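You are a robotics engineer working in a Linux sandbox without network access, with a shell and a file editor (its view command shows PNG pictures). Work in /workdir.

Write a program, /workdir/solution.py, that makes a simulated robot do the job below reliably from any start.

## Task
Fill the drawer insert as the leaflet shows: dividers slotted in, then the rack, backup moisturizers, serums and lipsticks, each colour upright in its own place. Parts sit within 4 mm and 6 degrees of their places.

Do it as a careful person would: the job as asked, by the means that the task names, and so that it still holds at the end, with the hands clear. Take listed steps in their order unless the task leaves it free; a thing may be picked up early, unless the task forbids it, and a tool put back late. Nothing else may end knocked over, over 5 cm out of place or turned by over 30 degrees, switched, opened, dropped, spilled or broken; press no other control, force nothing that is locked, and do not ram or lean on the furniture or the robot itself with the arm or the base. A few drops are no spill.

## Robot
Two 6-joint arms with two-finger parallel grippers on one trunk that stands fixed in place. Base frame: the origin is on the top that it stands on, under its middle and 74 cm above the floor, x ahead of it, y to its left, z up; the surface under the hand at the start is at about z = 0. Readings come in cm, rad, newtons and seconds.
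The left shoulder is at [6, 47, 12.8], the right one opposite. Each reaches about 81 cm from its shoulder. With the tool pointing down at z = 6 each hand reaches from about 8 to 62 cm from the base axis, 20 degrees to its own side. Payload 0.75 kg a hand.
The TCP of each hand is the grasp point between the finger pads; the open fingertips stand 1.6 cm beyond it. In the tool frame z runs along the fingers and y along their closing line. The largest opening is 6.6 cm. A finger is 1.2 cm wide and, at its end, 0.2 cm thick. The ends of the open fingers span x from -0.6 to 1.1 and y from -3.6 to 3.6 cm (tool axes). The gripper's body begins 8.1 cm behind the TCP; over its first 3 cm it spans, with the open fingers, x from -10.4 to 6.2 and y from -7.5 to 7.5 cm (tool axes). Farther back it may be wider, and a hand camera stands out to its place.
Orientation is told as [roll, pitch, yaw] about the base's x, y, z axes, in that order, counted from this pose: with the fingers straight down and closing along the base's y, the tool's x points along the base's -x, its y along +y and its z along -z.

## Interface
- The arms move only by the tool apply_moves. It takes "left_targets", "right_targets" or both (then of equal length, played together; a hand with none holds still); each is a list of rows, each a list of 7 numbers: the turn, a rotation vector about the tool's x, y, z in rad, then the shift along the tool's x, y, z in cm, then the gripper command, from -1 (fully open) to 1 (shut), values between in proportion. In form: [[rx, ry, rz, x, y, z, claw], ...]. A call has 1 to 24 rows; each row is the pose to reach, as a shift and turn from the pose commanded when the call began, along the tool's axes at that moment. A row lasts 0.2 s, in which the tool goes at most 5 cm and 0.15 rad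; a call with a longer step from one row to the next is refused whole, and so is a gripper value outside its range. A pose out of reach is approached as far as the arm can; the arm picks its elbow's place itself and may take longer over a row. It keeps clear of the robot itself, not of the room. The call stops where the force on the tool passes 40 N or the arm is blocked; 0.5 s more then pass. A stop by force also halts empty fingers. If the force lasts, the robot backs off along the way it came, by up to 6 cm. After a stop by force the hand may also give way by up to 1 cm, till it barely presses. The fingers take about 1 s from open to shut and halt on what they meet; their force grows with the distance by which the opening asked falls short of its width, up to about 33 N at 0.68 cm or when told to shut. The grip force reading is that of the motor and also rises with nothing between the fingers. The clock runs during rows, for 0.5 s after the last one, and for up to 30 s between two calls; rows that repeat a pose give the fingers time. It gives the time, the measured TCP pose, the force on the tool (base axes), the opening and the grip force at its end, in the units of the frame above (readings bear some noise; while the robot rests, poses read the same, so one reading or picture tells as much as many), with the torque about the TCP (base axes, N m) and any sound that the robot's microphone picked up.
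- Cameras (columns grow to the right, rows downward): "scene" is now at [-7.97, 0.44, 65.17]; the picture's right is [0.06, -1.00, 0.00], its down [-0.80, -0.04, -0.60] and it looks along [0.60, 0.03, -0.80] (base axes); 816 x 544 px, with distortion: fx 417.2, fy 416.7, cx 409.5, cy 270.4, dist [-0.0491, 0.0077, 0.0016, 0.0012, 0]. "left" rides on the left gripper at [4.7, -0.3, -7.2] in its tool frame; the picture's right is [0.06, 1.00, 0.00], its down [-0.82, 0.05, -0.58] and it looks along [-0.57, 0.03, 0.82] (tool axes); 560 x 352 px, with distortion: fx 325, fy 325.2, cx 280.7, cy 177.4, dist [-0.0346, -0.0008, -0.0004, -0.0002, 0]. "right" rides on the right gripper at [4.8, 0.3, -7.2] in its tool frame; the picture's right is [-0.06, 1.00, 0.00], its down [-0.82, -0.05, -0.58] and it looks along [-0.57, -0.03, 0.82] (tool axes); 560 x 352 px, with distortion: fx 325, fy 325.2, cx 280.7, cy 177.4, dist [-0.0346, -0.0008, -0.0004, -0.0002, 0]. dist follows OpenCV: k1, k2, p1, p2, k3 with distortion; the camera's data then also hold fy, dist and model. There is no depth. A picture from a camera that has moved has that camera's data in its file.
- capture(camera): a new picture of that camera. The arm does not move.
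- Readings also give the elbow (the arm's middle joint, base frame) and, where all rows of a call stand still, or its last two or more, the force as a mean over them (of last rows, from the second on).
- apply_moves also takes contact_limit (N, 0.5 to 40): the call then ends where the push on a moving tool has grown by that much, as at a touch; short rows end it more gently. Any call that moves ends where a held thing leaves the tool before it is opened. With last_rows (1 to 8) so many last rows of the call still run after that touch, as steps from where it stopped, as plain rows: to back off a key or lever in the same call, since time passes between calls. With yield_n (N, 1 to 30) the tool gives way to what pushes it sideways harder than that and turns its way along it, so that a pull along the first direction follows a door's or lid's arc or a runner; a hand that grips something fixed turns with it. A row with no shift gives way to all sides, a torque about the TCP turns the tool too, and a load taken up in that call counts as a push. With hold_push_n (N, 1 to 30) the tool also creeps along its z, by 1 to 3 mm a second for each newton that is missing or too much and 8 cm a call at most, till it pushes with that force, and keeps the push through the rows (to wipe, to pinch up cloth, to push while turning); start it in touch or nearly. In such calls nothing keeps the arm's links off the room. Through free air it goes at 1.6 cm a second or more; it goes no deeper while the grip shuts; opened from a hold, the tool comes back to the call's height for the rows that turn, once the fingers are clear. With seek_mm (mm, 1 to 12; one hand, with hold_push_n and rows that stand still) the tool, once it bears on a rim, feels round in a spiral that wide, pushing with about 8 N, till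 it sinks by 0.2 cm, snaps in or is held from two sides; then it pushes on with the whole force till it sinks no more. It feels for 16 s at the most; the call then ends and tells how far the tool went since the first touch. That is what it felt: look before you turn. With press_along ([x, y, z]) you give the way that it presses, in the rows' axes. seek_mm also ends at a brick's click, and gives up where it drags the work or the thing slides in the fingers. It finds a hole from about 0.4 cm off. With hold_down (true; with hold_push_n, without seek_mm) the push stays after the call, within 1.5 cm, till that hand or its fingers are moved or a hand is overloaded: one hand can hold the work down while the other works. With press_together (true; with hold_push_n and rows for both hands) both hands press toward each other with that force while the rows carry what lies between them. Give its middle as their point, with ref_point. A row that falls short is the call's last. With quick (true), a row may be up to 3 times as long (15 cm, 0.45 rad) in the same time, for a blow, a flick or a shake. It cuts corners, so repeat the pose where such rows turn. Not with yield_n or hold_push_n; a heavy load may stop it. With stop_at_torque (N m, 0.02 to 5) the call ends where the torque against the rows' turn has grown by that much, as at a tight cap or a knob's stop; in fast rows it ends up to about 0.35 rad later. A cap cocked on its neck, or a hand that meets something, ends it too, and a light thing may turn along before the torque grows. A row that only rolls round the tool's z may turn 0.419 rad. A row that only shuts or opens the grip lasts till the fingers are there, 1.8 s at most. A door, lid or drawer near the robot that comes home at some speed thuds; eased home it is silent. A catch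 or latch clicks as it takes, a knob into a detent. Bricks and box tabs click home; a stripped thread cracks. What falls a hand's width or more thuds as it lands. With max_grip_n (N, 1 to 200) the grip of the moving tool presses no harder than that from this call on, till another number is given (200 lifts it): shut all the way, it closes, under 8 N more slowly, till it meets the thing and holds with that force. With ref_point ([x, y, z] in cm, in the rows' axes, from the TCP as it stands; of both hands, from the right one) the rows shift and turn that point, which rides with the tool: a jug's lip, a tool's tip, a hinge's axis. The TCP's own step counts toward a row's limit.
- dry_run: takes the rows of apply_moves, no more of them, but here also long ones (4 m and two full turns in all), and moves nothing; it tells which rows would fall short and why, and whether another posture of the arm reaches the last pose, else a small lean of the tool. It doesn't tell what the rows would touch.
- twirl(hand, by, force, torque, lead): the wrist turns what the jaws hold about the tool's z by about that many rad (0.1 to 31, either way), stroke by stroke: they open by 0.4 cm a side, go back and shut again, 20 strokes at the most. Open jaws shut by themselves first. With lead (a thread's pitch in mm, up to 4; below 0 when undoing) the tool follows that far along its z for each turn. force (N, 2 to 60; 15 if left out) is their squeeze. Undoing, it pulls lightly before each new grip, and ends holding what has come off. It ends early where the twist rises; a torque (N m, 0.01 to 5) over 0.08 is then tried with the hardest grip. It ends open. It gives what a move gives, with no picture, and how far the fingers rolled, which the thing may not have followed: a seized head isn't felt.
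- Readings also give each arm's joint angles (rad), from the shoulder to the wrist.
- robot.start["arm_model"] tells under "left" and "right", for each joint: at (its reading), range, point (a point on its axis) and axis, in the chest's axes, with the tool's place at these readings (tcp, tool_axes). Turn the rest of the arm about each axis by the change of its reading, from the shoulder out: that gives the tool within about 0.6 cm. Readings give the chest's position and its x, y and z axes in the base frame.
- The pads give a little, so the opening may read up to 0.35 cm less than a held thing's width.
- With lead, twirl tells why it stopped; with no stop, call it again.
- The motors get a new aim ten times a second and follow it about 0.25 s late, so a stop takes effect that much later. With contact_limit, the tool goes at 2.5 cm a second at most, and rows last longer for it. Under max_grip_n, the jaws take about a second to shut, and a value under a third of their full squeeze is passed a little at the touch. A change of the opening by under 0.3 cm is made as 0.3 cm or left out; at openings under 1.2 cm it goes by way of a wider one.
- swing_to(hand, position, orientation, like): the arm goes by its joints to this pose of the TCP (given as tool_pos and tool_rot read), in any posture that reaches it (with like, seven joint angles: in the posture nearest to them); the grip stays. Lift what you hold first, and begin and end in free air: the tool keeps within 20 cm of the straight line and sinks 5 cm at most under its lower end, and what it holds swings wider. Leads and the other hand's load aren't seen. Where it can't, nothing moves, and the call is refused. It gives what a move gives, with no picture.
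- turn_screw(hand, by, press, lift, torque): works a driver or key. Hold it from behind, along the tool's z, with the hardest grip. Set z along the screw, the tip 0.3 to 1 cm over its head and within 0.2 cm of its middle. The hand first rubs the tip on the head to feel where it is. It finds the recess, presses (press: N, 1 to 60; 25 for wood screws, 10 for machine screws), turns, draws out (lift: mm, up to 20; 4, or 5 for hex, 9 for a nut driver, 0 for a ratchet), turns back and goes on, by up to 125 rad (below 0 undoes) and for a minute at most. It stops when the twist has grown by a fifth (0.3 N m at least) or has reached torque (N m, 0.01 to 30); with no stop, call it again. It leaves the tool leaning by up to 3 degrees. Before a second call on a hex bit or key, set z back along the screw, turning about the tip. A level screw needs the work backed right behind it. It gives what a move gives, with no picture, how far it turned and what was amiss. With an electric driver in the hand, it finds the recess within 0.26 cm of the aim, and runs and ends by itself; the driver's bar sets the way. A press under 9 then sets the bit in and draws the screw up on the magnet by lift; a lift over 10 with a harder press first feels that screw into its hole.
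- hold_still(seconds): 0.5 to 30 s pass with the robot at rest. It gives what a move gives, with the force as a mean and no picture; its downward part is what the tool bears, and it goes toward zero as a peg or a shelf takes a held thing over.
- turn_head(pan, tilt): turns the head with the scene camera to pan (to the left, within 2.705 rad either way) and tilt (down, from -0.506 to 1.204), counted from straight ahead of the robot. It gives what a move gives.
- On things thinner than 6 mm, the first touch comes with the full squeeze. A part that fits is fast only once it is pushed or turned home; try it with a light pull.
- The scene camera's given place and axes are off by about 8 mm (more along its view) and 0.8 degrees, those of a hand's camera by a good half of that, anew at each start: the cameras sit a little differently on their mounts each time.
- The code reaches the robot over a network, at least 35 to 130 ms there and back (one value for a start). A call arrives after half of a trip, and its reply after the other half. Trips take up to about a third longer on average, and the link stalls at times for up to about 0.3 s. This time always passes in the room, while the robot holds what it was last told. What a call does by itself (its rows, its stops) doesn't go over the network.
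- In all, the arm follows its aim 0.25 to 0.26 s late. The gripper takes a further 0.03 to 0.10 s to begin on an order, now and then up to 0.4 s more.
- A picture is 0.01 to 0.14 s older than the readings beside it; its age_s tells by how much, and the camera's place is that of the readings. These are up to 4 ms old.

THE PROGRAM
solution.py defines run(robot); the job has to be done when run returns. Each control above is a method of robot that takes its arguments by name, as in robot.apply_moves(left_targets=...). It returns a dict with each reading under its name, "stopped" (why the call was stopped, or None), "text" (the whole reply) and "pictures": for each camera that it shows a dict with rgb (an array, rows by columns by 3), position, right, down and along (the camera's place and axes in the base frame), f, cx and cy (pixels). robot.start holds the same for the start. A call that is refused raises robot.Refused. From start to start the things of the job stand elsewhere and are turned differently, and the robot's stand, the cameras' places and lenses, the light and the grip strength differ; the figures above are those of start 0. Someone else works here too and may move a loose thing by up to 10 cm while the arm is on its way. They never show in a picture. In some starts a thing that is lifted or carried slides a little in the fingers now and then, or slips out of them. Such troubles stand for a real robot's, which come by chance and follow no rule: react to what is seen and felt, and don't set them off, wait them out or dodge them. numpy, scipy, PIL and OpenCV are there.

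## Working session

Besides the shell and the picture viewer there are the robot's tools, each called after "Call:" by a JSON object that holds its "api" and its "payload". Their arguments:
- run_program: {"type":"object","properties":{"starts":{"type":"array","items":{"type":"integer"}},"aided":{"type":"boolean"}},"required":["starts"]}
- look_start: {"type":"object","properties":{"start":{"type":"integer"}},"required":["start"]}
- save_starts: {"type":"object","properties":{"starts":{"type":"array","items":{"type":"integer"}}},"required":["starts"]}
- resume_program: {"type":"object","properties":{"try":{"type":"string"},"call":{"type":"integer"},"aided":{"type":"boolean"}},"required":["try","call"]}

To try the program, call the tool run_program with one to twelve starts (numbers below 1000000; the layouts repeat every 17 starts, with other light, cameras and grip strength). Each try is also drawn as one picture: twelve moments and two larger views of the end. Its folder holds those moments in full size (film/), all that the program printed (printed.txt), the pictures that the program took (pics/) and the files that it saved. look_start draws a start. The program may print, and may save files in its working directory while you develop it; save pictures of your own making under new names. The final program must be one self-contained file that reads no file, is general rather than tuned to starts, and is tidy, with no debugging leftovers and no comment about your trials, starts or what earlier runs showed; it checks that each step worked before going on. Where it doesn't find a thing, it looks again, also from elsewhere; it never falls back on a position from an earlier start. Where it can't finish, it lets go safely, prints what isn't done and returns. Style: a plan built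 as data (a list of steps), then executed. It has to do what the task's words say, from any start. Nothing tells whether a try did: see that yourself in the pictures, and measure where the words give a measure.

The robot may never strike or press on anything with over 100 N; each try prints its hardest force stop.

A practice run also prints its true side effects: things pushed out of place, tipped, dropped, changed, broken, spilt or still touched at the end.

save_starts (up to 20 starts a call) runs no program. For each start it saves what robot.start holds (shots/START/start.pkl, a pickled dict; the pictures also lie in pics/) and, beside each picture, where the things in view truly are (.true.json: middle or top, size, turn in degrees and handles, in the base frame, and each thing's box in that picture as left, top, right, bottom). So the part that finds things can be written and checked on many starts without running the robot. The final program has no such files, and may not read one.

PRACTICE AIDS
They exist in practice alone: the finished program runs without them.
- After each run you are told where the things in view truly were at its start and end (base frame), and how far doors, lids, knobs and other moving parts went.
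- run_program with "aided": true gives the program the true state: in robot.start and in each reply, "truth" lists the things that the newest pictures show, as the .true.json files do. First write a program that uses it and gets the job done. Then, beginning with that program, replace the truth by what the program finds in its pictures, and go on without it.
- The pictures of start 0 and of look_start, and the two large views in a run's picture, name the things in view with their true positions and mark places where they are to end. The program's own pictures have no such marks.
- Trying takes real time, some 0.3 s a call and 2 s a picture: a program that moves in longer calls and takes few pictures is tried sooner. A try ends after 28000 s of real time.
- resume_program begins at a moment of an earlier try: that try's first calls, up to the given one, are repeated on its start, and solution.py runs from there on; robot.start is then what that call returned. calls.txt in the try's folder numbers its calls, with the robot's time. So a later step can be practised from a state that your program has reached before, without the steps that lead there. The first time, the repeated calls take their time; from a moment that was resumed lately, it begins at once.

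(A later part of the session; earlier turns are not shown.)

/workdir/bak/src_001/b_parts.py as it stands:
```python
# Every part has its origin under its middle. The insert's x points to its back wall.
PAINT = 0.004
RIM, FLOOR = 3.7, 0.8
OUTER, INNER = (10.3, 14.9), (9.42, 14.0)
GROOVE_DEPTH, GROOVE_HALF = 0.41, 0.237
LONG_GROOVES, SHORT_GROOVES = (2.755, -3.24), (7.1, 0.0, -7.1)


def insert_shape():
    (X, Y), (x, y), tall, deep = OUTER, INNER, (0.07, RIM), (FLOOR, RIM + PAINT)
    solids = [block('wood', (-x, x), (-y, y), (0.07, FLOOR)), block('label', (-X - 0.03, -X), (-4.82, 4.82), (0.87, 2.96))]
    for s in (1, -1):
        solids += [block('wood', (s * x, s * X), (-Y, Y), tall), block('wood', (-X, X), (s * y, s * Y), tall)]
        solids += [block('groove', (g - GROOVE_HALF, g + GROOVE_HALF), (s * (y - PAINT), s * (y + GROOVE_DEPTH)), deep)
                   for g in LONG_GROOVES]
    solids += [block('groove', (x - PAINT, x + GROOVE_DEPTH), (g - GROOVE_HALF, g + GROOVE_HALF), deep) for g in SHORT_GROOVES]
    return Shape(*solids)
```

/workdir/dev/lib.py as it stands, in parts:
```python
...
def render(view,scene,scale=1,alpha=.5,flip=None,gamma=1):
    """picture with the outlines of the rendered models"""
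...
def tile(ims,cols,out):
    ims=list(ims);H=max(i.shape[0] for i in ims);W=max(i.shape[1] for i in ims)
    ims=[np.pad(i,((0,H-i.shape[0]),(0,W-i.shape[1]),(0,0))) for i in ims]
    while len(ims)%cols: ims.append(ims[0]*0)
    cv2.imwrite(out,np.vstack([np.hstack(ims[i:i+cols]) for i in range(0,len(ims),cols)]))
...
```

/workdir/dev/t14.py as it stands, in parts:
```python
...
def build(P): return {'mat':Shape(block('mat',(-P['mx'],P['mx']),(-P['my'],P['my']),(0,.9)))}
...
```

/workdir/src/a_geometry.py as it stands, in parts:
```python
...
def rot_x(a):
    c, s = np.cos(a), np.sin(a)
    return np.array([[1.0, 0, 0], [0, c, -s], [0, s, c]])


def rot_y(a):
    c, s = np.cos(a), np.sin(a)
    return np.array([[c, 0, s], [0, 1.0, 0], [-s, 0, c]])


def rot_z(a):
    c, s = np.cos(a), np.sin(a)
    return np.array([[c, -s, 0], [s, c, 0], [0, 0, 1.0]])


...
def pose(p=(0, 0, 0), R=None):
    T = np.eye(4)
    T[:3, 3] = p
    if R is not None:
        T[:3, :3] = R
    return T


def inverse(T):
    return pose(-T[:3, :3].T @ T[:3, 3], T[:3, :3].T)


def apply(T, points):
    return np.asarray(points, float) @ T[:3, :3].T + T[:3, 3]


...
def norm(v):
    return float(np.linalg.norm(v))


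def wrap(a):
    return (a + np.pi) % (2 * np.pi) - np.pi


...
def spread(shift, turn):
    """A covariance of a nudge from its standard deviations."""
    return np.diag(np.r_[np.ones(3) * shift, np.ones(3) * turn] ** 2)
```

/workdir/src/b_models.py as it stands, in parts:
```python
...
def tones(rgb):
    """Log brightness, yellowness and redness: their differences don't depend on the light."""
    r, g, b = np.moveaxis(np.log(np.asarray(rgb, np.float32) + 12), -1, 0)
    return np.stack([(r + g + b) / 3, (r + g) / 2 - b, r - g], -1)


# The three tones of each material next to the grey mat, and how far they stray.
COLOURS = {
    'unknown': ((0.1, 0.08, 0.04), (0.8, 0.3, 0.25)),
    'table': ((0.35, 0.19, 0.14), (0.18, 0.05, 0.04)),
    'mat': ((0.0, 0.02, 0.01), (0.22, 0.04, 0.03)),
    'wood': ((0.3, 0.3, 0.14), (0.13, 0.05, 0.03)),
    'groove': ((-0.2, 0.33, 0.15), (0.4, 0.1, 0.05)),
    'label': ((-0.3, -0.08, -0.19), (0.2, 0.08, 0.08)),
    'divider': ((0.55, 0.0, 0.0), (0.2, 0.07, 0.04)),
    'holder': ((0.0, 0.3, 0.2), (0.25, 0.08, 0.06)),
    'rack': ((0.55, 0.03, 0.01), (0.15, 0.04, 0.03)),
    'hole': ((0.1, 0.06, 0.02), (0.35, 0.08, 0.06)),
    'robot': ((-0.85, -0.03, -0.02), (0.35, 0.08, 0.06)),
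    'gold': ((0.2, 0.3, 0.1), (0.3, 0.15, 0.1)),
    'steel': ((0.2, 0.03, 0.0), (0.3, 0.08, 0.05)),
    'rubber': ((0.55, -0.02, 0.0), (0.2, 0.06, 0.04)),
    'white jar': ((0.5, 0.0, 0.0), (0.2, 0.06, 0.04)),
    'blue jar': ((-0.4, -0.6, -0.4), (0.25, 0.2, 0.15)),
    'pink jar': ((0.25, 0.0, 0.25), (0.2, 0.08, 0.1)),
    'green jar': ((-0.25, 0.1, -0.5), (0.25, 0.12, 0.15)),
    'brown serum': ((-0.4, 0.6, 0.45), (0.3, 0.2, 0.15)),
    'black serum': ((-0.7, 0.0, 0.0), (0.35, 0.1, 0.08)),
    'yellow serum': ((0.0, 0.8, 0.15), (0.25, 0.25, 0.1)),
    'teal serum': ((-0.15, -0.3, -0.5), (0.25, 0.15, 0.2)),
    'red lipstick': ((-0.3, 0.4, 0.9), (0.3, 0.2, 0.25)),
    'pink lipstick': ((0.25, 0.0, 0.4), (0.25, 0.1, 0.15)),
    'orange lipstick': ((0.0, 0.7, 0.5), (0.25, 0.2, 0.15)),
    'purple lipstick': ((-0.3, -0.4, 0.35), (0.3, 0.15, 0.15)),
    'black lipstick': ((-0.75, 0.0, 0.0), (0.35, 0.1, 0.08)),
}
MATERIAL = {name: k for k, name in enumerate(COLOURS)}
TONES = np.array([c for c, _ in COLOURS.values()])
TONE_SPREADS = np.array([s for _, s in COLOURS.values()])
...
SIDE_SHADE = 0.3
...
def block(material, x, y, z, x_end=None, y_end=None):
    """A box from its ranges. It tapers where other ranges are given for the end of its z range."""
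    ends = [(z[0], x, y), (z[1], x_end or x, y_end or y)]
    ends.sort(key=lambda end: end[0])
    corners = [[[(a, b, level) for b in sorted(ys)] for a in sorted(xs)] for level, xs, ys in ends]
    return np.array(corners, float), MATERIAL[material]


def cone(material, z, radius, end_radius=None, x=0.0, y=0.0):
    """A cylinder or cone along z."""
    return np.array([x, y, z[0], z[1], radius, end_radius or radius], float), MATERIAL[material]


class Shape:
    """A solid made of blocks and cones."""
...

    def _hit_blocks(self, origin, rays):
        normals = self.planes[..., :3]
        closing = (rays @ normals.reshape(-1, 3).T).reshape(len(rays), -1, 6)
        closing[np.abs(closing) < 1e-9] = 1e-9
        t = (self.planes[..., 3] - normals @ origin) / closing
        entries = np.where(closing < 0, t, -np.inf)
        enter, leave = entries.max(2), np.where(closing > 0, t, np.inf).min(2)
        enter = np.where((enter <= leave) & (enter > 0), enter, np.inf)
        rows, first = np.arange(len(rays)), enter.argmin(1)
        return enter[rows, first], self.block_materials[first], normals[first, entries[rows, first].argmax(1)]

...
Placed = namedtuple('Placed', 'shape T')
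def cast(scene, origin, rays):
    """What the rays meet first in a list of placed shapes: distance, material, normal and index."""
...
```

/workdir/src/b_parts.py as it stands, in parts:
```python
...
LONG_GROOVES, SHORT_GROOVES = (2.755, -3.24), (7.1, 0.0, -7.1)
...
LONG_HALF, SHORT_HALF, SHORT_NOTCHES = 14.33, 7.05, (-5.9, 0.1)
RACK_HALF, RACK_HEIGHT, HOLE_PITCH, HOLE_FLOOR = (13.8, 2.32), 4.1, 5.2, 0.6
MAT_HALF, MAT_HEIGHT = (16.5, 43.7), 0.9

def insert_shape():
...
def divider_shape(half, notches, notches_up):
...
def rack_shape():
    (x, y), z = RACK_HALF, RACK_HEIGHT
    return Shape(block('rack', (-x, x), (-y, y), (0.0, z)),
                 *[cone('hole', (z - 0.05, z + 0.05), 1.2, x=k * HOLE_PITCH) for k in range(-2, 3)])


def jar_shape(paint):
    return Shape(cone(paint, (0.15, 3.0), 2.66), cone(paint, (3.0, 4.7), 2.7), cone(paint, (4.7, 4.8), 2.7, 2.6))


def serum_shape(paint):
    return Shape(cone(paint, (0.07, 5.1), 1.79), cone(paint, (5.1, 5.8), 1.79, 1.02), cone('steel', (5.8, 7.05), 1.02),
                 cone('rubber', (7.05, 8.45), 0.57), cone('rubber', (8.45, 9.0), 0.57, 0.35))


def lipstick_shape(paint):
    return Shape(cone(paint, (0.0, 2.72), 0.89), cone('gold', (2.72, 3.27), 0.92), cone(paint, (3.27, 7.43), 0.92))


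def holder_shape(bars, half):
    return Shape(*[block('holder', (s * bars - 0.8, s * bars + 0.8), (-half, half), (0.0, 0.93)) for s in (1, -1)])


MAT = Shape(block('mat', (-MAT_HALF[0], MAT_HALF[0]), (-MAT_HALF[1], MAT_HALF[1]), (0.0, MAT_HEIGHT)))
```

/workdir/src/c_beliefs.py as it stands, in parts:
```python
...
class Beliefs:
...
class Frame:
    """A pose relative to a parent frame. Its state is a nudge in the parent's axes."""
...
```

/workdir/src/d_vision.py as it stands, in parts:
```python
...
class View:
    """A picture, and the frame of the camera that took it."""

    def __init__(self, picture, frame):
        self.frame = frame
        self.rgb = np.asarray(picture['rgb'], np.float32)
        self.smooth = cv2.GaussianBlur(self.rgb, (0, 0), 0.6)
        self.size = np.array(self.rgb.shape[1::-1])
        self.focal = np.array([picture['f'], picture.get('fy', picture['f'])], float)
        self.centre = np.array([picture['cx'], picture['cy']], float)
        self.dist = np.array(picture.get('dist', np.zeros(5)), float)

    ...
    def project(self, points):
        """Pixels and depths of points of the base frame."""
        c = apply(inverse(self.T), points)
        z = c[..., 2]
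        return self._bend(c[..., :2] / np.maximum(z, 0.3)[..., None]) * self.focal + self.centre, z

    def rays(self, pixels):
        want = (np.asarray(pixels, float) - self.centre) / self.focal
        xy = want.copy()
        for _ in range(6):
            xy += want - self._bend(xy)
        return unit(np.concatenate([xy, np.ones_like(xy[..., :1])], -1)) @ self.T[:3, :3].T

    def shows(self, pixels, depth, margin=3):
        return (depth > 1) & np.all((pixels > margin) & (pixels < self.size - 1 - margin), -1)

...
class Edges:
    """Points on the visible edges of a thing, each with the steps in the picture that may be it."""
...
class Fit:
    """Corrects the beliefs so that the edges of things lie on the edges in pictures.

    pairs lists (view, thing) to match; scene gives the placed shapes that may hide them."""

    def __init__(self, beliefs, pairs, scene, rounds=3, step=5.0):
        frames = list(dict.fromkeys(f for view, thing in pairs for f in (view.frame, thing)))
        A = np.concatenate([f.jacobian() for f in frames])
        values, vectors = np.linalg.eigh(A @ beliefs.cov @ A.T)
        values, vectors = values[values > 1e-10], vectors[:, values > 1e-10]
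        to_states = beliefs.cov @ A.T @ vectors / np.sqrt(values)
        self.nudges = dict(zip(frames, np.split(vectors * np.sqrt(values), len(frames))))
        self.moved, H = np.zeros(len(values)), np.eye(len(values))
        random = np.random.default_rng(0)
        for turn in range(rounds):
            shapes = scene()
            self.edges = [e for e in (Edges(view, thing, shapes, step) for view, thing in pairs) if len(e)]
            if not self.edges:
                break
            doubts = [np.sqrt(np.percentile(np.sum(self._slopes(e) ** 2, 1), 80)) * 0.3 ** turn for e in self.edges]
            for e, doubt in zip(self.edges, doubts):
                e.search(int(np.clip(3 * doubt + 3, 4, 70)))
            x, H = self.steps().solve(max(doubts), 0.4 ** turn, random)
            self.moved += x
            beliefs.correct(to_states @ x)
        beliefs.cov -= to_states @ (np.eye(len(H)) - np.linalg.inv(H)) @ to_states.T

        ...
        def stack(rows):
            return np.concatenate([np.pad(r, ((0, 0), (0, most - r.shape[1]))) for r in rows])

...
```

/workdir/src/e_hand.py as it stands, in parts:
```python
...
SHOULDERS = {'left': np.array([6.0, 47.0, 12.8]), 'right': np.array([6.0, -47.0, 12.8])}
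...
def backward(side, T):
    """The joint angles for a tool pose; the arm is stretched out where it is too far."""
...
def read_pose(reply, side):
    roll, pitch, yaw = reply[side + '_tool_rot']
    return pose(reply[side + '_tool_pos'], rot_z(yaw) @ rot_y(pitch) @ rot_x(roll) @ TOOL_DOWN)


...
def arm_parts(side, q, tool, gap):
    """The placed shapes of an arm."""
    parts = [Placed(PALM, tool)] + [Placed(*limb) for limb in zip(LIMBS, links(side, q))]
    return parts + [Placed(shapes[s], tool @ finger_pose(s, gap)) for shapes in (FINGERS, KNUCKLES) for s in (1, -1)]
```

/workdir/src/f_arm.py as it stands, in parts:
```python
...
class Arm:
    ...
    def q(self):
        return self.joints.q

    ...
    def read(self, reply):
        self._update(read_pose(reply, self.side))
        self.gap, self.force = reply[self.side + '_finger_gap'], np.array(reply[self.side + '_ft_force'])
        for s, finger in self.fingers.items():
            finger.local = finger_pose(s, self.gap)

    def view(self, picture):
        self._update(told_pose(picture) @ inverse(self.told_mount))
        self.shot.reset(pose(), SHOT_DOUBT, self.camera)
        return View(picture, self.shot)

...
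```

View /workdir/v/a.png

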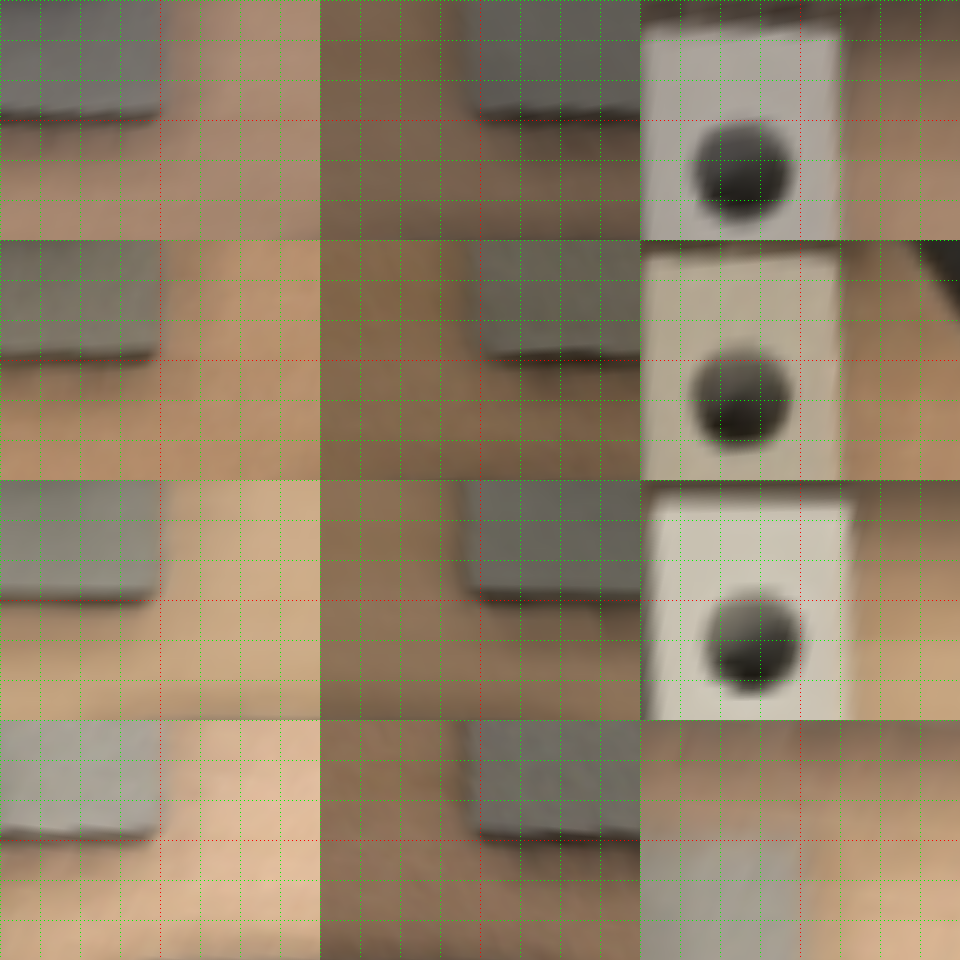

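```bash
cd /workdir; export OMP_NUM_THREADS=1
python3 - <<'EOF'
s=open('src/b_parts.py').read()
s=s.replace("MAT_HALF, MAT_HEIGHT = (16.5, 43.7), 0.9","MAT_HALF, MAT_HEIGHT = (16.3, 43.7), 0.9")
s=s[:s.index("MAT = Shape(")]+'''def mat_shape():
    x, y = MAT_HALF
    return Shape(block('mat', (-x, x), (-y, y), (0.4, MAT_HEIGHT)))


# The fixed surroundings: the table, the leaflet and the bin behind the mat, and the robot's feet.
TABLE = Shape(block('table', (-3.0, 73.0), (-55.0, 63.0), (-3.0, 0.0)))
FURNITURE = [Shape(block('unknown', (53.0, 75.0), (12.0, 59.0), (0.0, 27.0), (68.0, 75.0))),
             Shape(block('unknown', (56.5, 78.0), (-58.0, -20.0), (0.0, 13.0), (53.5, 80.0), (-60.0, -16.0))),
             Shape(cone('stand', (0.0, 2.0), 6.0), cone('stand', (2.0, 55.0), 3.0, x=-2.0))]
FURNITURE += [Shape(cone('robot', (0.0, 2.0), 11.5, x=6.0, y=y), cone('robot', (2.0, 16.0), 6.5, x=6.0, y=y),
                    block('robot', (-13.0, 0.0), (y - 5.5, y + 5.5), (0.0, 9.0))) for y in (47.0, -47.0)]
FIXTURES = [Placed(shape, pose()) for shape in [TABLE] + FURNITURE]
WORK_AREA = np.array([[-1.0, -55.0], [58.0, 62.0]])
'''
open('src/b_parts.py','w').write(s)
s=open('src/b_models.py').read()
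s=s.replace("    'gold':","    'stand': ((-0.5, -0.1, -0.05), (0.5, 0.15, 0.1)),\n    'gold':")
open('src/b_models.py','w').write(s)
EOF
cat > dev/t16.py <<'EOF'
exec(open('/workdir/dev/lib.py').read())
def sv(n):
    S=pickle.load(open(f'shots/{n}/start.pkl','rb'));B=Beliefs();T,_=pickle.load(open(f'shots/{n}/cal.pkl','rb'))
    return S,B,View(S['pictures']['scene'],Frame(B,None,T,spread(.03,.0005)))
ims=[]
for n in(0,4,15,2):
    S,B,v=sv(n);parts=[]
    for side in SHOULDERS:
        T=read_pose(S,side);parts+=arm_parts(side,backward(side,T),T,6.6)
    t=time.time();ims.append(render(v,FIXTURES+parts+[Placed(mat_shape(),pose((35.9,5.45-5*(n in(4,15)),0)))],gamma=.7));print(time.time()-t)
tile(ims,2,'v/a.png')
EOF
rm v/a.png; python3 dev/t16.py
```

```text
0.5106956958770752
0.477855920791626
0.5361335277557373
0.5913524627685547
```

View /workdir/v/a.png

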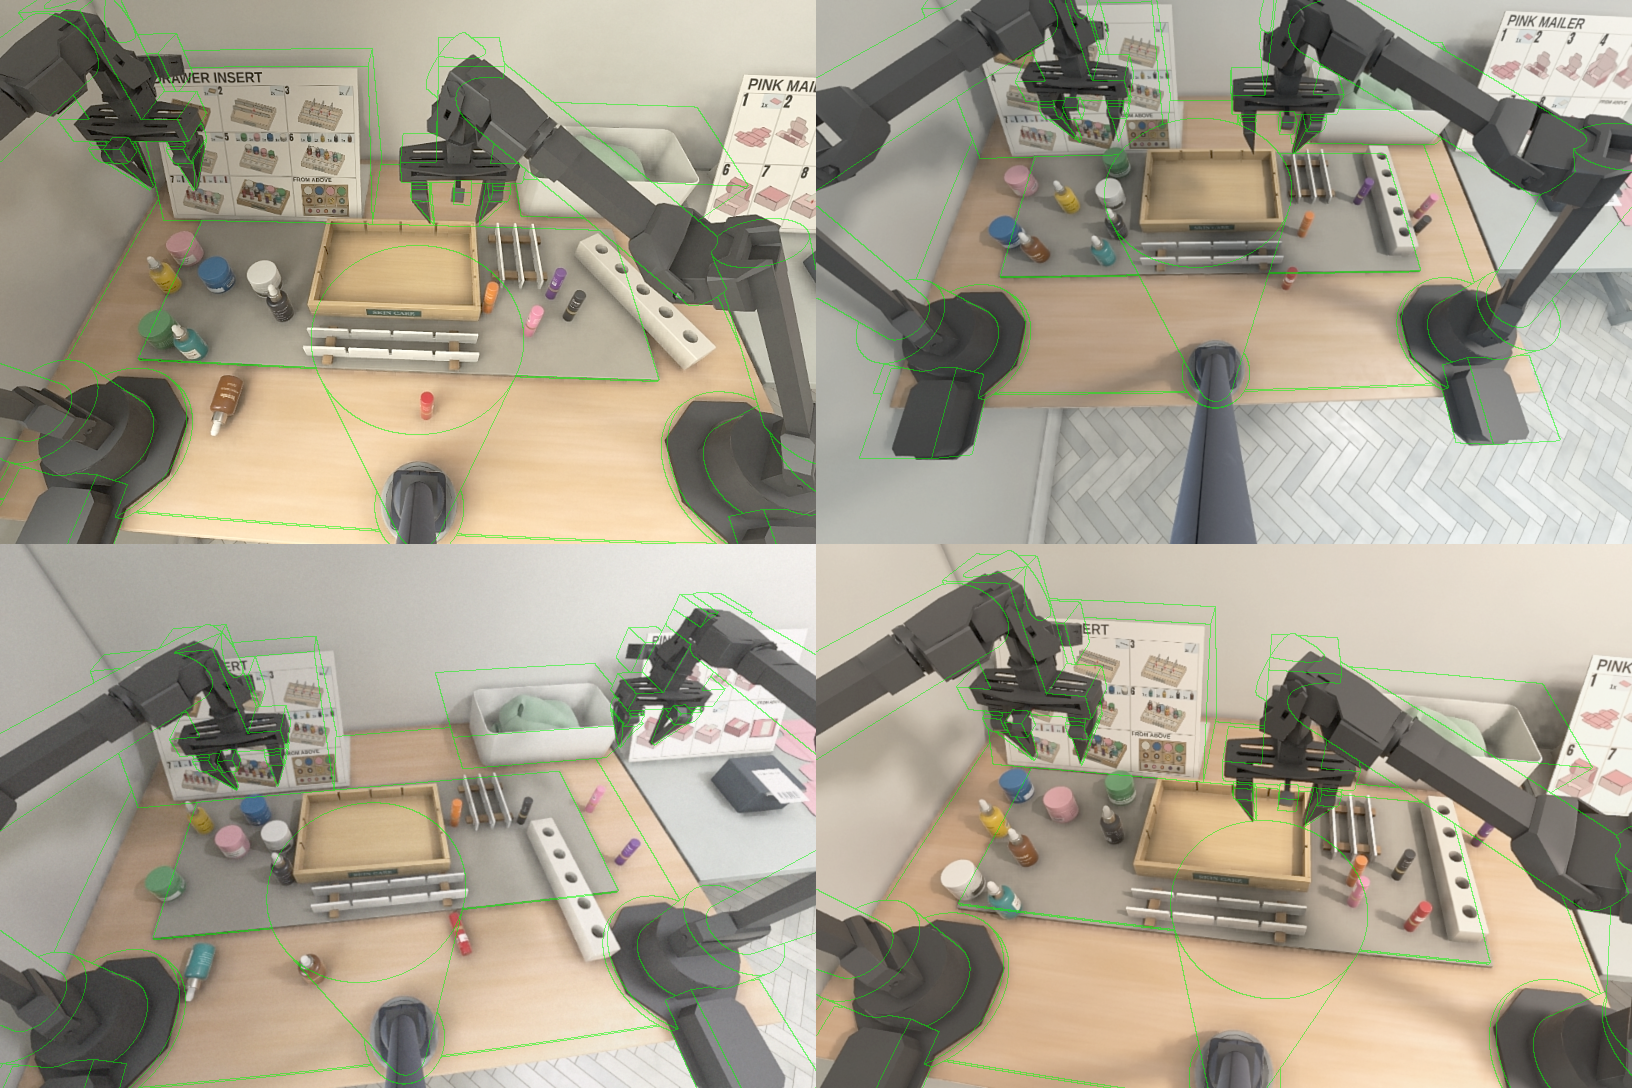

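```bash
cd /workdir; export OMP_NUM_THREADS=1
python3 - <<'EOF'
s=open('src/b_parts.py').read()
s=s.replace("Shape(cone('stand', (0.0, 2.0), 6.0), cone('stand', (2.0, 55.0), 3.0, x=-2.0))]","Shape(cone('stand', (0.0, 1.5), 5.6), block('stand', (-3.0, 3.5), (-3.2, 3.2), (1.5, 45.0), (-14.0, -8.0)))]")
s=s.replace("cone('robot', (0.0, 2.0), 11.5, x=6.0, y=y), cone('robot', (2.0, 16.0), 6.5, x=6.0, y=y)","cone('robot', (0.0, 1.2), 11.2, x=6.0, y=y), cone('robot', (1.2, 16.0), 6.3, x=6.0, y=y)")
s=s.replace("TABLE = Shape(block('table', (-3.0, 73.0)","TABLE = Shape(block('table', (-5.0, 73.0)")
s=s.replace("block('unknown', (53.0, 75.0), (12.0, 59.0), (0.0, 27.0), (68.0, 75.0))","block('unknown', (53.0, 75.0), (12.0, 59.0), (0.0, 28.0), (66.0, 75.0))")
open('src/b_parts.py','w').write(s)
s=open('src/b_models.py').read()
s=s.replace('''    def _hit_blocks(self, origin, rays):''','''    def filling(self, count, random):
        """Points spread evenly through the solids, and their materials."""
        def between(a, b):
            return a + random.random((count,) + (1,) * (a.ndim - 1)) * (b - a)

        points, volumes = [], []
        for corners in self.corners:
            grid = np.repeat(corners[None], count, 0)
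            for _ in range(3):
                grid = between(grid[:, 0], grid[:, 1])
            points.append(grid)
            volumes.append(np.prod(np.ptp(corners.reshape(-1, 3), axis=0)))
        for x, y, z0, z1, r0, r1 in self.cones:
            share, a = random.random(count), random.random(count) * 2 * np.pi
            r = (r0 + share * (r1 - r0)) * np.sqrt(random.random(count))
            points.append(np.c_[x + r * np.cos(a), y + r * np.sin(a), z0 + share * (z1 - z0)])
            volumes.append(np.pi * r0 * r1 * (z1 - z0))
        solid = np.searchsorted(np.cumsum(volumes) / np.sum(volumes), (np.arange(count) + 0.5) / count)
        return np.array(points)[solid, np.arange(count)], np.r_[self.block_materials, self.cone_materials][solid]

    def _hit_blocks(self, origin, rays):''')
open('src/b_models.py','w').write(s)
EOF
cat > dev/t17.py <<'EOF'
exec(open('/workdir/dev/lib.py').read())
# measures the tones of the materials next to the mat, from the true poses
def truth(n):
    t=json.load(open(f'shots/{n}/pics/000_scene.true.json'));return t if isinstance(t,list) else t['things']
SH=[insert_shape()]+[divider_shape(LONG_HALF,SHORT_GROOVES,True)]*2+[divider_shape(SHORT_HALF,SHORT_NOTCHES,False)]*3+[jar_shape(c+' jar') for c in('white','blue','pink','green')]+[serum_shape(c+' serum') for c in('brown','black','yellow','teal')]+[rack_shape(),lipstick_shape('red lipstick')]
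def true_scene(n):
    tr=truth(n);dy=-5*(n in(4,15))
    sc=[Placed(s,pose((*t['centre'][:2],t['foot_top_z'][0]),rot_z(np.radians(t['yaw']+(90 if k==0 else 0))))) for k,(t,s) in enumerate(zip(tr,SH)) if t['tilt']<1]
    return sc+[Placed(mat_shape(),pose((35.9,5.45+dy,0))),Placed(holder_shape(10.6,3.45),pose((23.5,5.4+dy,.9),rot_z(np.pi/2))),Placed(holder_shape(4.47,5.25),pose((43.6,-17.6+dy,.9)))]
if __name__=='__main__':
  data={}
  for n in range(17):
    S=pickle.load(open(f'shots/{n}/start.pkl','rb'));B=Beliefs();T,_=pickle.load(open(f'shots/{n}/cal.pkl','rb'));v=View(S['pictures']['scene'],Frame(B,None,T));parts=[]
    for side in SHOULDERS:
        T=read_pose(S,side);parts+=arm_parts(side,backward(side,T),T,6.6)
    W,H=v.size;px=np.stack(np.meshgrid(np.arange(W),np.arange(H)),-1).reshape(-1,2)
    d,m,nr,o=cast(FIXTURES+parts+true_scene(n),v.T[:3,3],v.rays(px));m=m.reshape(H,W);tn=tones(v.smooth);nz=nr[:,2].reshape(H,W)
    mat=m==MATERIAL['mat'];ref=np.median(tn[mat],0);res=tn-ref
    w=np.zeros((H,W),np.float32);val=np.zeros((H,W),np.float32)
    for name in('mat','table'):
        k=MATERIAL[name];r=res-TONES[k];ww=(m==k)*np.exp(-.5*np.sum((r/TONE_SPREADS[k]/[2,1.5,1.5])**2,2));w+=ww;val+=ww*r[...,0]
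    loc=cv2.GaussianBlur(val,(0,0),30)/(cv2.GaussianBlur(w,(0,0),30)+.02);res[...,0]-=loc
    print(n,ref,end=' | ')
    for name,k in MATERIAL.items():
        mask=cv2.erode((m==k).astype(np.uint8),np.ones((3,3)))>0
        if mask.sum()>5: x=np.c_[res[mask],nz[mask]];data.setdefault(name,[]).append(x[np.random.randint(len(x),size=400)])
  print()
  for name,x in data.items():
    each=np.array([np.median(a,0) for a in x]);x=np.concatenate(x);q=np.percentile(x[:,:3],[16,50,84],axis=0);top=x[:,3]>.8
    print(f'{name:14s}',q[1].round(2),((q[2]-q[0])/2).round(2),'between starts',each.std(0)[:3].round(2),'top/side',*[round(float(np.median(x[k,0])),2) if k.sum() else None for k in(top,~top)],'   old',TONES[MATERIAL[name]])
EOF
python3 dev/t17.py
```

```text
0 [4.788 0.183 0.063] | 1 [4.563 0.079 0.04 ] | 2 [4.843 0.185 0.097] | 3 [4.781 0.034 0.001] | 4 [4.639 0.11  0.036] | 5 [4.591 0.11  0.04 ] | 6 [4.525 0.161 0.065] | 7 [4.756 0.112 0.036] | 8 [4.766 0.127 0.042] | 9 [4.565 0.068 0.016] | 10 [4.664 0.032 0.01 ] | 11 [4.668 0.125 0.113] | 12 [4.552 0.087 0.049] | 13 [4.533 0.091 0.043] | 14 [4.791 0.191 0.082] | 15 [4.765 0.1   0.042] | 16 [4.627 0.182 0.119] | 
unknown        [ 0.47 -0.04 -0.03] [0.21 0.03 0.02] between starts [0.08 0.01 0.01] top/side 0.48 0.4    old [0.1  0.08 0.04]
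table          [0.36 0.19 0.14] [0.09 0.04 0.03] between starts [0.01 0.01 0.01] top/side 0.36 0.46    old [0.35 0.19 0.14]
mat            [ 0.06 -0.   -0.  ] [0.17 0.02 0.01] between starts [0.01 0.   0.  ] top/side 0.06 -0.02    old [0.   0.02 0.01]
wood           [0.31 0.31 0.15] [0.23 0.03 0.02] between starts [0.05 0.01 0.01] top/side 0.36 0.02    old [0.3  0.3  0.14]
label          [-0.37 -0.06 -0.14] [0.19 0.06 0.04] between starts [0.12 0.03 0.02] top/side None -0.37    old [-0.3  -0.08 -0.19]
divider        [ 0.35 -0.05 -0.02] [0.29 0.02 0.01] between starts [0.11 0.02 0.01] top/side 0.65 0.29    old [0.55 0.   0.  ]
holder         [-0.29  0.24  0.14] [0.26 0.05 0.03] between starts [0.07 0.02 0.01] top/side -0.25 -0.71    old [0.  0.3 0.2]
rack           [ 0.55 -0.02 -0.01] [0.33 0.03 0.02] between starts [0.07 0.02 0.01] top/side 0.6 0.09    old [0.55 0.03 0.01]
hole           [-0.31 -0.01 -0.  ] [0.37 0.04 0.02] between starts [0.18 0.03 0.02] top/side -0.31 None    old [0.1  0.06 0.02]
robot          [-0.46 -0.07 -0.03] [0.51 0.04 0.02] between starts [0.09 0.01 0.01] top/side -0.3 -0.5    old [-0.85 -0.03 -0.02]
stand          [-0.07 -0.11 -0.05] [0.49 0.11 0.05] between starts [0.25 0.04 0.01] top/side 0.16 -0.22    old [-0.5  -0.1  -0.05]
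steel          [0.04 0.06 0.03] [0.21 0.09 0.06] between starts [0.07 0.01 0.01] top/side 0.23 -0.05    old [0.2  0.03 0.  ]
rubber         [ 0.68 -0.04 -0.02] [0.1  0.02 0.01] between starts [0.06 0.01 0.01] top/side 0.73 0.66    old [ 0.55 -0.02  0.  ]
white jar      [ 0.65 -0.04 -0.02] [0.24 0.02 0.01] between starts [0.05 0.01 0.01] top/side 0.7 0.35    old [0.5 0.  0. ]
blue jar       [-0.16 -0.58 -0.41] [0.18 0.12 0.11] between starts [0.08 0.03 0.03] top/side -0.1 -0.3    old [-0.4 -0.6 -0.4]
pink jar       [0.38 0.02 0.27] [0.18 0.02 0.03] between starts [0.07 0.01 0.01] top/side 0.44 0.2    old [0.25 0.   0.25]
green jar      [-0.05  0.06 -0.41] [0.17 0.03 0.08] between starts [0.06 0.01 0.01] top/side 0.01 -0.22    old [-0.25  0.1  -0.5 ]
black serum    [-0.65 -0.04  0.  ] [0.18 0.04 0.02] between starts [0.06 0.02 0.01] top/side None -0.65    old [-0.7  0.   0. ]
yellow serum   [-0.02  0.94  0.17] [0.19 0.19 0.02] between starts [0.08 0.05 0.01] top/side None -0.02    old [0.   0.8  0.15]
teal serum     [-0.06 -0.3  -0.48] [0.21 0.14 0.22] between starts [0.08 0.05 0.07] top/side None -0.06    old [-0.15 -0.3  -0.5 ]
red lipstick   [-0.15  0.37  0.75] [0.2  0.09 0.27] between starts [0.12 0.05 0.08] top/side -0.18 -0.09    old [-0.3  0.4  0.9]
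brown serum    [-0.38  0.39  0.31] [0.2  0.12 0.06] between starts [0.14 0.04 0.02] top/side None -0.38    old [-0.4   0.6   0.45]
groove         [-0.57  0.53  0.23] [0.27 0.09 0.03] between starts [0.21 0.05 0.02] top/side -0.37 -0.58    old [-0.2   0.33  0.15]
```

```bash
cd /workdir; export OMP_NUM_THREADS=1
python3 - <<'EOF'
import re
s=open('src/b_models.py').read()
a=s.index("COLOURS = {");b=s.index("MATERIAL = {")
s=s[:a]+'''COLOURS = {
    'unknown': ((0.1, 0.05, 0.03), (0.8, 0.3, 0.25)),
    'table': ((0.35, 0.19, 0.14), (0.18, 0.05, 0.04)),
    'mat': ((0.03, 0.0, 0.0), (0.2, 0.035, 0.025)),
    'wood': ((0.33, 0.31, 0.15), (0.15, 0.05, 0.03)),
    'groove': ((-0.3, 0.4, 0.18), (0.4, 0.12, 0.06)),
    'label': ((-0.25, -0.07, -0.16), (0.2, 0.08, 0.07)),
    'divider': ((0.6, -0.04, -0.02), (0.2, 0.05, 0.03)),
    'holder': ((-0.2, 0.26, 0.15), (0.25, 0.07, 0.05)),
    'rack': ((0.58, -0.01, -0.005), (0.17, 0.04, 0.03)),
    'hole': ((-0.1, 0.01, 0.0), (0.45, 0.06, 0.04)),
    'robot': ((-0.7, -0.06, -0.03), (0.35, 0.07, 0.04)),
    'stand': ((-0.4, -0.15, -0.07), (0.45, 0.13, 0.07)),
    'gold': ((0.2, 0.3, 0.1), (0.3, 0.2, 0.2)),
    'steel': ((0.2, 0.04, 0.02), (0.3, 0.1, 0.07)),
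    'rubber': ((0.7, -0.04, -0.02), (0.18, 0.05, 0.04)),
    'white jar': ((0.68, -0.04, -0.02), (0.2, 0.04, 0.03)),
    'blue jar': ((-0.12, -0.58, -0.41), (0.22, 0.16, 0.13)),
    'pink jar': ((0.42, 0.02, 0.27), (0.2, 0.05, 0.06)),
    'green jar': ((-0.02, 0.06, -0.41), (0.22, 0.07, 0.11)),
    'brown serum': ((-0.25, 0.42, 0.34), (0.22, 0.14, 0.09)),
    'black serum': ((-0.55, -0.03, 0.0), (0.22, 0.06, 0.04)),
    'yellow serum': ((0.1, 0.92, 0.17), (0.22, 0.22, 0.06)),
    'teal serum': ((0.05, -0.3, -0.5), (0.24, 0.13, 0.2)),
    'red lipstick': ((-0.1, 0.37, 0.78), (0.22, 0.12, 0.22)),
    'pink lipstick': ((0.35, 0.0, 0.4), (0.25, 0.1, 0.15)),
    'orange lipstick': ((0.1, 0.7, 0.5), (0.25, 0.2, 0.15)),
    'purple lipstick': ((-0.2, -0.4, 0.35), (0.3, 0.15, 0.15)),
    'black lipstick': ((-0.55, -0.02, 0.0), (0.25, 0.07, 0.05)),
}
'''+s[b:]
open('src/b_models.py','w').write(s)
s=open('src/d_vision.py').read()
s=s.replace("pairs lists (view, thing) to match; scene gives the placed shapes that may hide them.","pairs lists (view, thing) to match; scene(view) gives the placed shapes that may hide them.")
s=s.replace('''            shapes = scene()
            self.edges = [e for e in (Edges(view, thing, shapes, step) for view, thing in pairs) if len(e)]''','''            shapes = {view: scene(view) for view in dict(pairs)}
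            self.edges = [e for e in (Edges(view, thing, shapes[view], step) for view, thing in pairs) if len(e)]''')
s=s.replace('''    def __init__(self, picture, frame):
        self.frame = frame
''','''    def __init__(self, picture, frame, camera=None, postures=None):
        self.frame, self.camera, self.postures = frame, camera, postures
''').replace('"""A picture, and the frame of the camera that took it."""','"""A picture, the frame from which it was taken, and how the arms stood then."""')
open('src/d_vision.py','w').write(s)
EOF
cat > src/b_things.py <<'EOF'
# A stance is a way to rest on a level surface: the turn from upright, and the origin's height.
Stance = namedtuple('Stance', 'R lift')
UPRIGHT = Stance(np.eye(3), 0.0)


def lying(radius):
    return Stance(rot_y(np.pi / 2), radius)


def flat(half):
    return [Stance(rot_x(s * np.pi / 2), half) for s in (1, -1)]


# build makes the shape from a name; turns counts the yaws that look alike (0 for round things).
Kind = namedtuple('Kind', 'build stances turns')
KINDS = {
    'mat': Kind(lambda name: mat_shape(), [UPRIGHT], 2),
    'insert': Kind(lambda name: insert_shape(), [UPRIGHT], 1),
    'rack': Kind(lambda name: rack_shape(), [UPRIGHT], 2),
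    'long divider': Kind(lambda name: divider_shape(LONG_HALF, SHORT_GROOVES, True), [UPRIGHT], 2),
    'short divider': Kind(lambda name: divider_shape(SHORT_HALF, SHORT_NOTCHES, False), [UPRIGHT], 1),
    'long holder': Kind(lambda name: holder_shape(10.6, 3.45), [UPRIGHT], 2),
    'short holder': Kind(lambda name: holder_shape(4.47, 5.25), [UPRIGHT], 2),
    'jar': Kind(jar_shape, [UPRIGHT, lying(2.7)], 0),
    'serum': Kind(serum_shape, [UPRIGHT, lying(1.79)], 0),
    'lipstick': Kind(lipstick_shape, [UPRIGHT, lying(0.92)], 0),
}

# The leaflet's colours, from left to right.
JARS = ('white', 'blue', 'pink', 'green')
SERUMS = ('brown', 'black', 'yellow', 'teal')
LIPSTICKS = ('red', 'pink', 'orange', 'purple', 'black')

# The names and kinds of all things, large ones first.
INVENTORY = ([(kind, kind) for kind in ('mat', 'insert', 'rack')]
             + [(f'{c} jar', 'jar') for c in JARS]
             + [(f'long divider {k}', 'long divider') for k in (1, 2)]
             + [(f'short divider {k}', 'short divider') for k in (1, 2, 3)]
             + [(f'{c} serum', 'serum') for c in SERUMS] + [(f'{c} lipstick', 'lipstick') for c in LIPSTICKS]
             + [(kind, kind) for kind in ('long holder', 'short holder')])
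EOF
cat > src/e_finding.py <<'EOF'
# ----------------------------------------------------------------------------
# Finding things by their colours and shapes
# ----------------------------------------------------------------------------

GROUNDS = (MATERIAL['table'], MATERIAL['mat'])


class Evidence:
    """How much more the pixels of a view look like a material than like what is known to be there."""

    STEP, MOST = 2, 2.5

    def __init__(self, view, scene):
        self.view, self.eye = view, view.T[:3, 3]
        tone = tones(view.smooth[::self.STEP, ::self.STEP])
        self.grid = tone.shape[:2]
        self.rays = view.rays(np.indices(self.grid)[::-1].reshape(2, -1).T * self.STEP)
        self.depth, self.material, _, self.owner = cast(scene, self.eye, self.rays)
        self.tone, self._likeness = self._relit(tone.reshape(-1, 3)), {}
        self._explain()

    def _relit(self, tone):
        """Takes out the colour cast and the uneven light, as the table and the mat show them."""
        ground = np.isin(self.material, GROUNDS + (MATERIAL['wood'],))
        miss, scale = tone - TONES[self.material], TONE_SPREADS[self.material] * [2.0, 1.0, 1.0]
        some = miss[ground][::max(1, ground.sum() // 400)] if ground.any() else miss[:1]
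        crowd = np.exp(-0.5 * np.sum(((some[:, None] - some) / [0.4, 0.04, 0.03]) ** 2, 2))
        light = np.average(some, 0, crowd[np.argmax(crowd.sum(1))])
        weight = ground * np.exp(-0.5 * np.sum(((miss - light) / scale) ** 2, 1))
        total, count = (cv2.blur(cv2.blur(np.float32(x).reshape(self.grid), (31, 31)), (31, 31)).ravel()
                        for x in (weight * (miss - light)[:, 0], weight))
        return np.float32(tone - light - np.outer(total / (count + 0.02), [1, 0, 0]))

    def likeness(self, material):
        if material not in self._likeness:
            def density(k, shade):
                scale = np.hypot(TONE_SPREADS[k], [shade, 0, 0])
                miss = (self.tone - np.float32(TONES[k] - [shade, 0, 0])) / np.float32(scale)
                return (1 + np.einsum('ij,ij->i', miss, miss) / 12) ** -7.5 / np.prod(scale)

            shade = 0.0 if material in GROUNDS else 0.4 * SIDE_SHADE
            self._likeness[material] = np.log(density(material, shade) + 0.3 * density(MATERIAL['unknown'], 0.0) + 0.3)
        return self._likeness[material]

    def _explain(self):
        self.known = np.full(len(self.rays), -np.inf)
        for material in np.unique(self.material):
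            size = 9 if material == MATERIAL['robot'] else 1 if material == MATERIAL['unknown'] else 3
            near = cv2.dilate(np.uint8(self.material == material).reshape(self.grid), np.ones((size, size))).ravel() > 0
            self.known[near] = np.maximum(self.known[near], self.likeness(material)[near])

    def add(self, placed):
        depth, material, _, _ = cast([placed], self.eye, self.rays)
        closer = depth < self.depth
        self.depth[closer], self.material[closer] = depth[closer], material[closer]
        self._explain()

    def gain(self, material, at=slice(None)):
        return np.clip(self.likeness(material)[at] - self.known[at], -self.MOST, self.MOST)

    def rough(self, points, materials):
        """The mean gain at the points of each of many guesses."""
        pixels, depth = self.view.project(points)
        column, row = np.moveaxis(np.clip(np.rint(pixels / self.STEP), 0, np.array(self.grid[::-1]) - 1).astype(int), -1, 0)
        at = row * self.grid[1] + column
        seen = self.view.shows(pixels, depth, 0) & (np.linalg.norm(points - self.eye, axis=-1) < self.depth[at] + 1.0)
        gain = np.zeros(at.shape)
        for material in np.unique(materials):
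            gain[:, materials == material] = self.gain(material, at[:, materials == material])
        return np.mean(gain * seen, 1)

    def exact(self, placed):
        """The gain over the part of a shape that is in sight, and that part's area (cm2)."""
        depth, material, _, _ = cast([placed], self.eye, self.rays)
        at = np.flatnonzero(depth < self.depth + 0.3)
        area = (depth[at] * self.STEP / self.view.focal[0]) ** 2 * (self.rays[at] @ self.view.T[:3, 2]) ** 3
        gain = sum(area[material[at] == m] @ self.gain(m, at[material[at] == m]) for m in np.unique(material[at]))
        return np.array([gain, area.sum()])

    def agreement(self, index):
        """The share of the pixels of the scene's shape with this index that look like it, and their number."""
        at = np.flatnonzero(self.owner == index)
        bare = np.max([self.likeness(m)[at] for m in GROUNDS], 0)
        alike = sum(np.sum((self.likeness(m)[at] > np.maximum(bare, 2.0))[self.material[at] == m])
                    for m in np.unique(self.material[at]))
        return alike / max(len(at), 1), len(at)


class Search:
    """The poses at which a shape at rest explains the most. Guesses are rows of x, y and yaw."""

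    def __init__(self, shape, stances, evidences, ground, random):
        self.shape, self.evidences, self.ground, self.random = shape, evidences, ground, random
        self.points, self.materials = shape.filling(48 if shape.radius < 7 else 96, random)
        self.poses = [T for stance in stances for T in self._best(stance)]
        self.poses.sort(key=lambda T: -self.score(T)[0])

    def score(self, T):
        return sum(e.exact(Placed(self.shape, T)) for e in self.evidences)

    def _spread(self, stance, guesses, points):
        """Where points of the shape lie for each guess."""
        local = (points - self.shape.middle) @ stance.R.T
        c, s = np.cos(guesses[:, 2:]), np.sin(guesses[:, 2:])
        level = self.ground(guesses[:, :2])[:, None] + stance.lift + (stance.R @ self.shape.middle)[2]
        return np.stack([guesses[:, :1] + c * local[..., 0] - s * local[..., 1],
                         guesses[:, 1:2] + s * local[..., 0] + c * local[..., 1], level + local[..., 2]], -1)

    def _seeds(self, stance, evidence, count):
        """Guesses that put some point of the shape on a pixel of its main colour."""
        main = np.bincount(self.materials).argmax()
        gain = cv2.blur(np.float32(evidence.gain(main)).reshape(evidence.grid), (3, 2)).ravel()
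        weight = np.maximum(gain, 0) ** 2 * np.isin(evidence.material, GROUNDS + (MATERIAL['wood'],)) + 1e-9
        rays = evidence.rays[self.random.choice(len(gain), count, p=weight / weight.sum())]
        points = self.random.choice(self.points[self.materials == main], count)[:, None]
        guesses = np.c_[np.zeros((count, 2)), self.random.uniform(-np.pi, np.pi, count)]
        for _ in range(2):
            at = self._spread(stance, guesses, points)[:, 0]
            reach = (at[:, 2:] - evidence.eye[2]) / np.minimum(rays[:, 2:], -0.05)
            guesses[:, :2] += (evidence.eye + reach * rays - at)[:, :2]
        return guesses

    def _rough(self, stance, guesses):
        points = self._spread(stance, guesses, self.points)
        inside = np.all((guesses[:, :2] > WORK_AREA[0]) & (guesses[:, :2] < WORK_AREA[1]), 1)
        return np.where(inside, sum(e.rough(points, self.materials) for e in self.evidences), -np.inf)

    def _distinct(self, guesses, merits, count, apart):
        chosen = []
        for _ in range(count):
            best = int(np.argmax(merits))
            chosen.append(guesses[best])
            gap = guesses - guesses[best]
            merits = np.where((np.hypot(gap[:, 0], gap[:, 1]) < apart) & (np.abs(wrap(gap[:, 2])) < 0.6), -np.inf, merits)
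        return np.array(chosen)

    def _best(self, stance):
        size = self.shape.radius
        guesses = np.concatenate([self._seeds(stance, e, 1500 // len(self.evidences)) for e in self.evidences])
        guesses = self._distinct(guesses, self._rough(stance, guesses), 12, 0.5 * size)
        for reach in 0.3 * size * 0.65 ** np.arange(7):
            steps = self.random.normal(size=(len(guesses), 24, 3)) * [reach, reach, reach / size]
            steps *= self.random.random(steps.shape) < 0.6
            steps[:, 0] = 0
            tries = guesses[:, None] + steps
            merits = self._rough(stance, tries.reshape(-1, 3)).reshape(len(guesses), -1)
            guesses = tries[np.arange(len(guesses)), merits.argmax(1)]
        guesses = self._distinct(guesses, merits.max(1), 3, 0.3 * size)
        origins = self._spread(stance, guesses, np.zeros((1, 3)))[:, 0]
        return [pose(p, rot_z(yaw) @ stance.R) for p, yaw in zip(origins, guesses[:, 2])]
EOF
mv src/e_hand.py src/f_hand.py; mv src/f_arm.py src/g_arm.py; mv src/b_things.py src/b_r_things.py
cat > dev/t18.py <<'EOF'
exec(open('/workdir/dev/t17.py').read().split("if __name__")[0])
ims=[];data={}
for n in map(int,sys.argv[1:]):
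    S=pickle.load(open(f'shots/{n}/start.pkl','rb'));B=Beliefs();T,_=pickle.load(open(f'shots/{n}/cal.pkl','rb'));v=View(S['pictures']['scene'],Frame(B,None,T));parts=[]
    for side in SHOULDERS:
        T=read_pose(S,side);parts+=arm_parts(side,backward(side,T),T,6.6)
    t=time.time();E=Evidence(v,FIXTURES+parts);found={};rnd=np.random.default_rng(0)
    def ground(xy):
        if 'mat' not in found: return np.zeros(len(xy))
        return .9*np.all(np.abs(apply(inverse(found['mat'].T),np.c_[xy,0*xy[:,0]])[:,:2])<MAT_HALF,1)
    out=[]
    for name,kind in INVENTORY:
        K=KINDS[kind];sh=K.build(name);s=Search(sh,K.stances,[E],ground,rnd);T=s.poses[0];g,a=s.score(T);found[name]=Placed(sh,T);out.append(f'{g/max(a,.1):.1f}')
        if name=='mat': E=Evidence(v,FIXTURES+parts+[found[name]])
        else: E.add(found[name])
        if kind=='lipstick' and g/max(a,.1)>.5:
            m=cv2.erode(np.uint8(E.material==MATERIAL[name]).reshape(E.grid),np.ones((2,2))).ravel()>0;data.setdefault(name,[]).append(E.tone[m])
    print(n,round(time.time()-t,1),*out)
    ims.append(render(v,FIXTURES+parts+list(found.values()),gamma=.7)[130:460,60:790])
tile(ims,2,'v/a.png')
for name,x in data.items(): q=np.percentile(np.concatenate(x),[16,50,84],axis=0);print(name,q[1].round(2),((q[2]-q[0])/2).round(2))
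EOF
rm v/a.png; python3 dev/t18.py 0 3 4 8 10 14 15 16
```

```text
0 2.0 1.5 2.1 2.5 2.5 2.1 1.9 1.9 2.4 2.4 2.5 2.5 2.3 1.8 2.1 1.8 1.5 2.3 2.1 1.9 2.0 2.3 2.4 2.2
3 1.9 0.9 2.3 1.1 1.2 2.1 2.0 2.0 1.7 1.1 1.7 0.3 0.3 2.0 1.7 1.5 1.6 1.9 2.3 2.2 1.9 1.8 0.8 1.3
4 1.8 0.9 2.2 2.5 2.5 1.9 2.1 2.1 1.8 1.4 2.5 2.5 1.1 1.7 1.2 1.9 1.6 2.0 2.0 1.3 1.8 2.0 2.2 0.3
8 2.0 1.4 2.0 2.5 2.5 2.2 2.0 2.0 2.4 2.4 2.5 2.4 2.4 1.9 1.9 2.0 1.3 1.8 2.4 2.0 1.8 2.0 2.4 2.3
10 2.1 1.0 2.3 0.7 1.4 1.7 2.2 1.8 1.5 1.2 1.1 0.4 1.2 1.9 2.0 2.1 1.7 1.3 2.3 1.5 2.0 2.2 2.0 1.9
14 2.0 1.0 2.3 1.0 1.6 1.8 2.2 1.9 2.0 0.7 0.6 2.2 0.2 1.3 1.7 1.9 0.6 0.7 2.2 2.0 2.1 1.9 2.5 1.0
15 2.0 1.1 1.9 2.4 2.5 2.1 1.8 2.1 2.5 2.5 2.4 2.5 2.5 1.2 2.0 1.7 2.1 2.0 2.4 2.3 1.8 1.9 2.5 2.4
16 2.3 1.0 2.3 1.6 1.9 2.2 2.4 2.5 1.6 1.8 2.5 1.0 0.9 1.4 1.7 2.0 2.1 2.2 2.0 2.1 1.8 1.6 1.1 0.3
red lipstick [-0.15  0.4   0.57] [0.17 0.19 0.27]
pink lipstick [ 0.27 -0.01  0.41] [0.25 0.05 0.1 ]
orange lipstick [-0.04  0.7   0.51] [0.23 0.23 0.08]
purple lipstick [-0.18 -0.39  0.29] [0.25 0.12 0.08]
black lipstick [-0.44 -0.01  0.01] [0.37 0.04 0.03]
```

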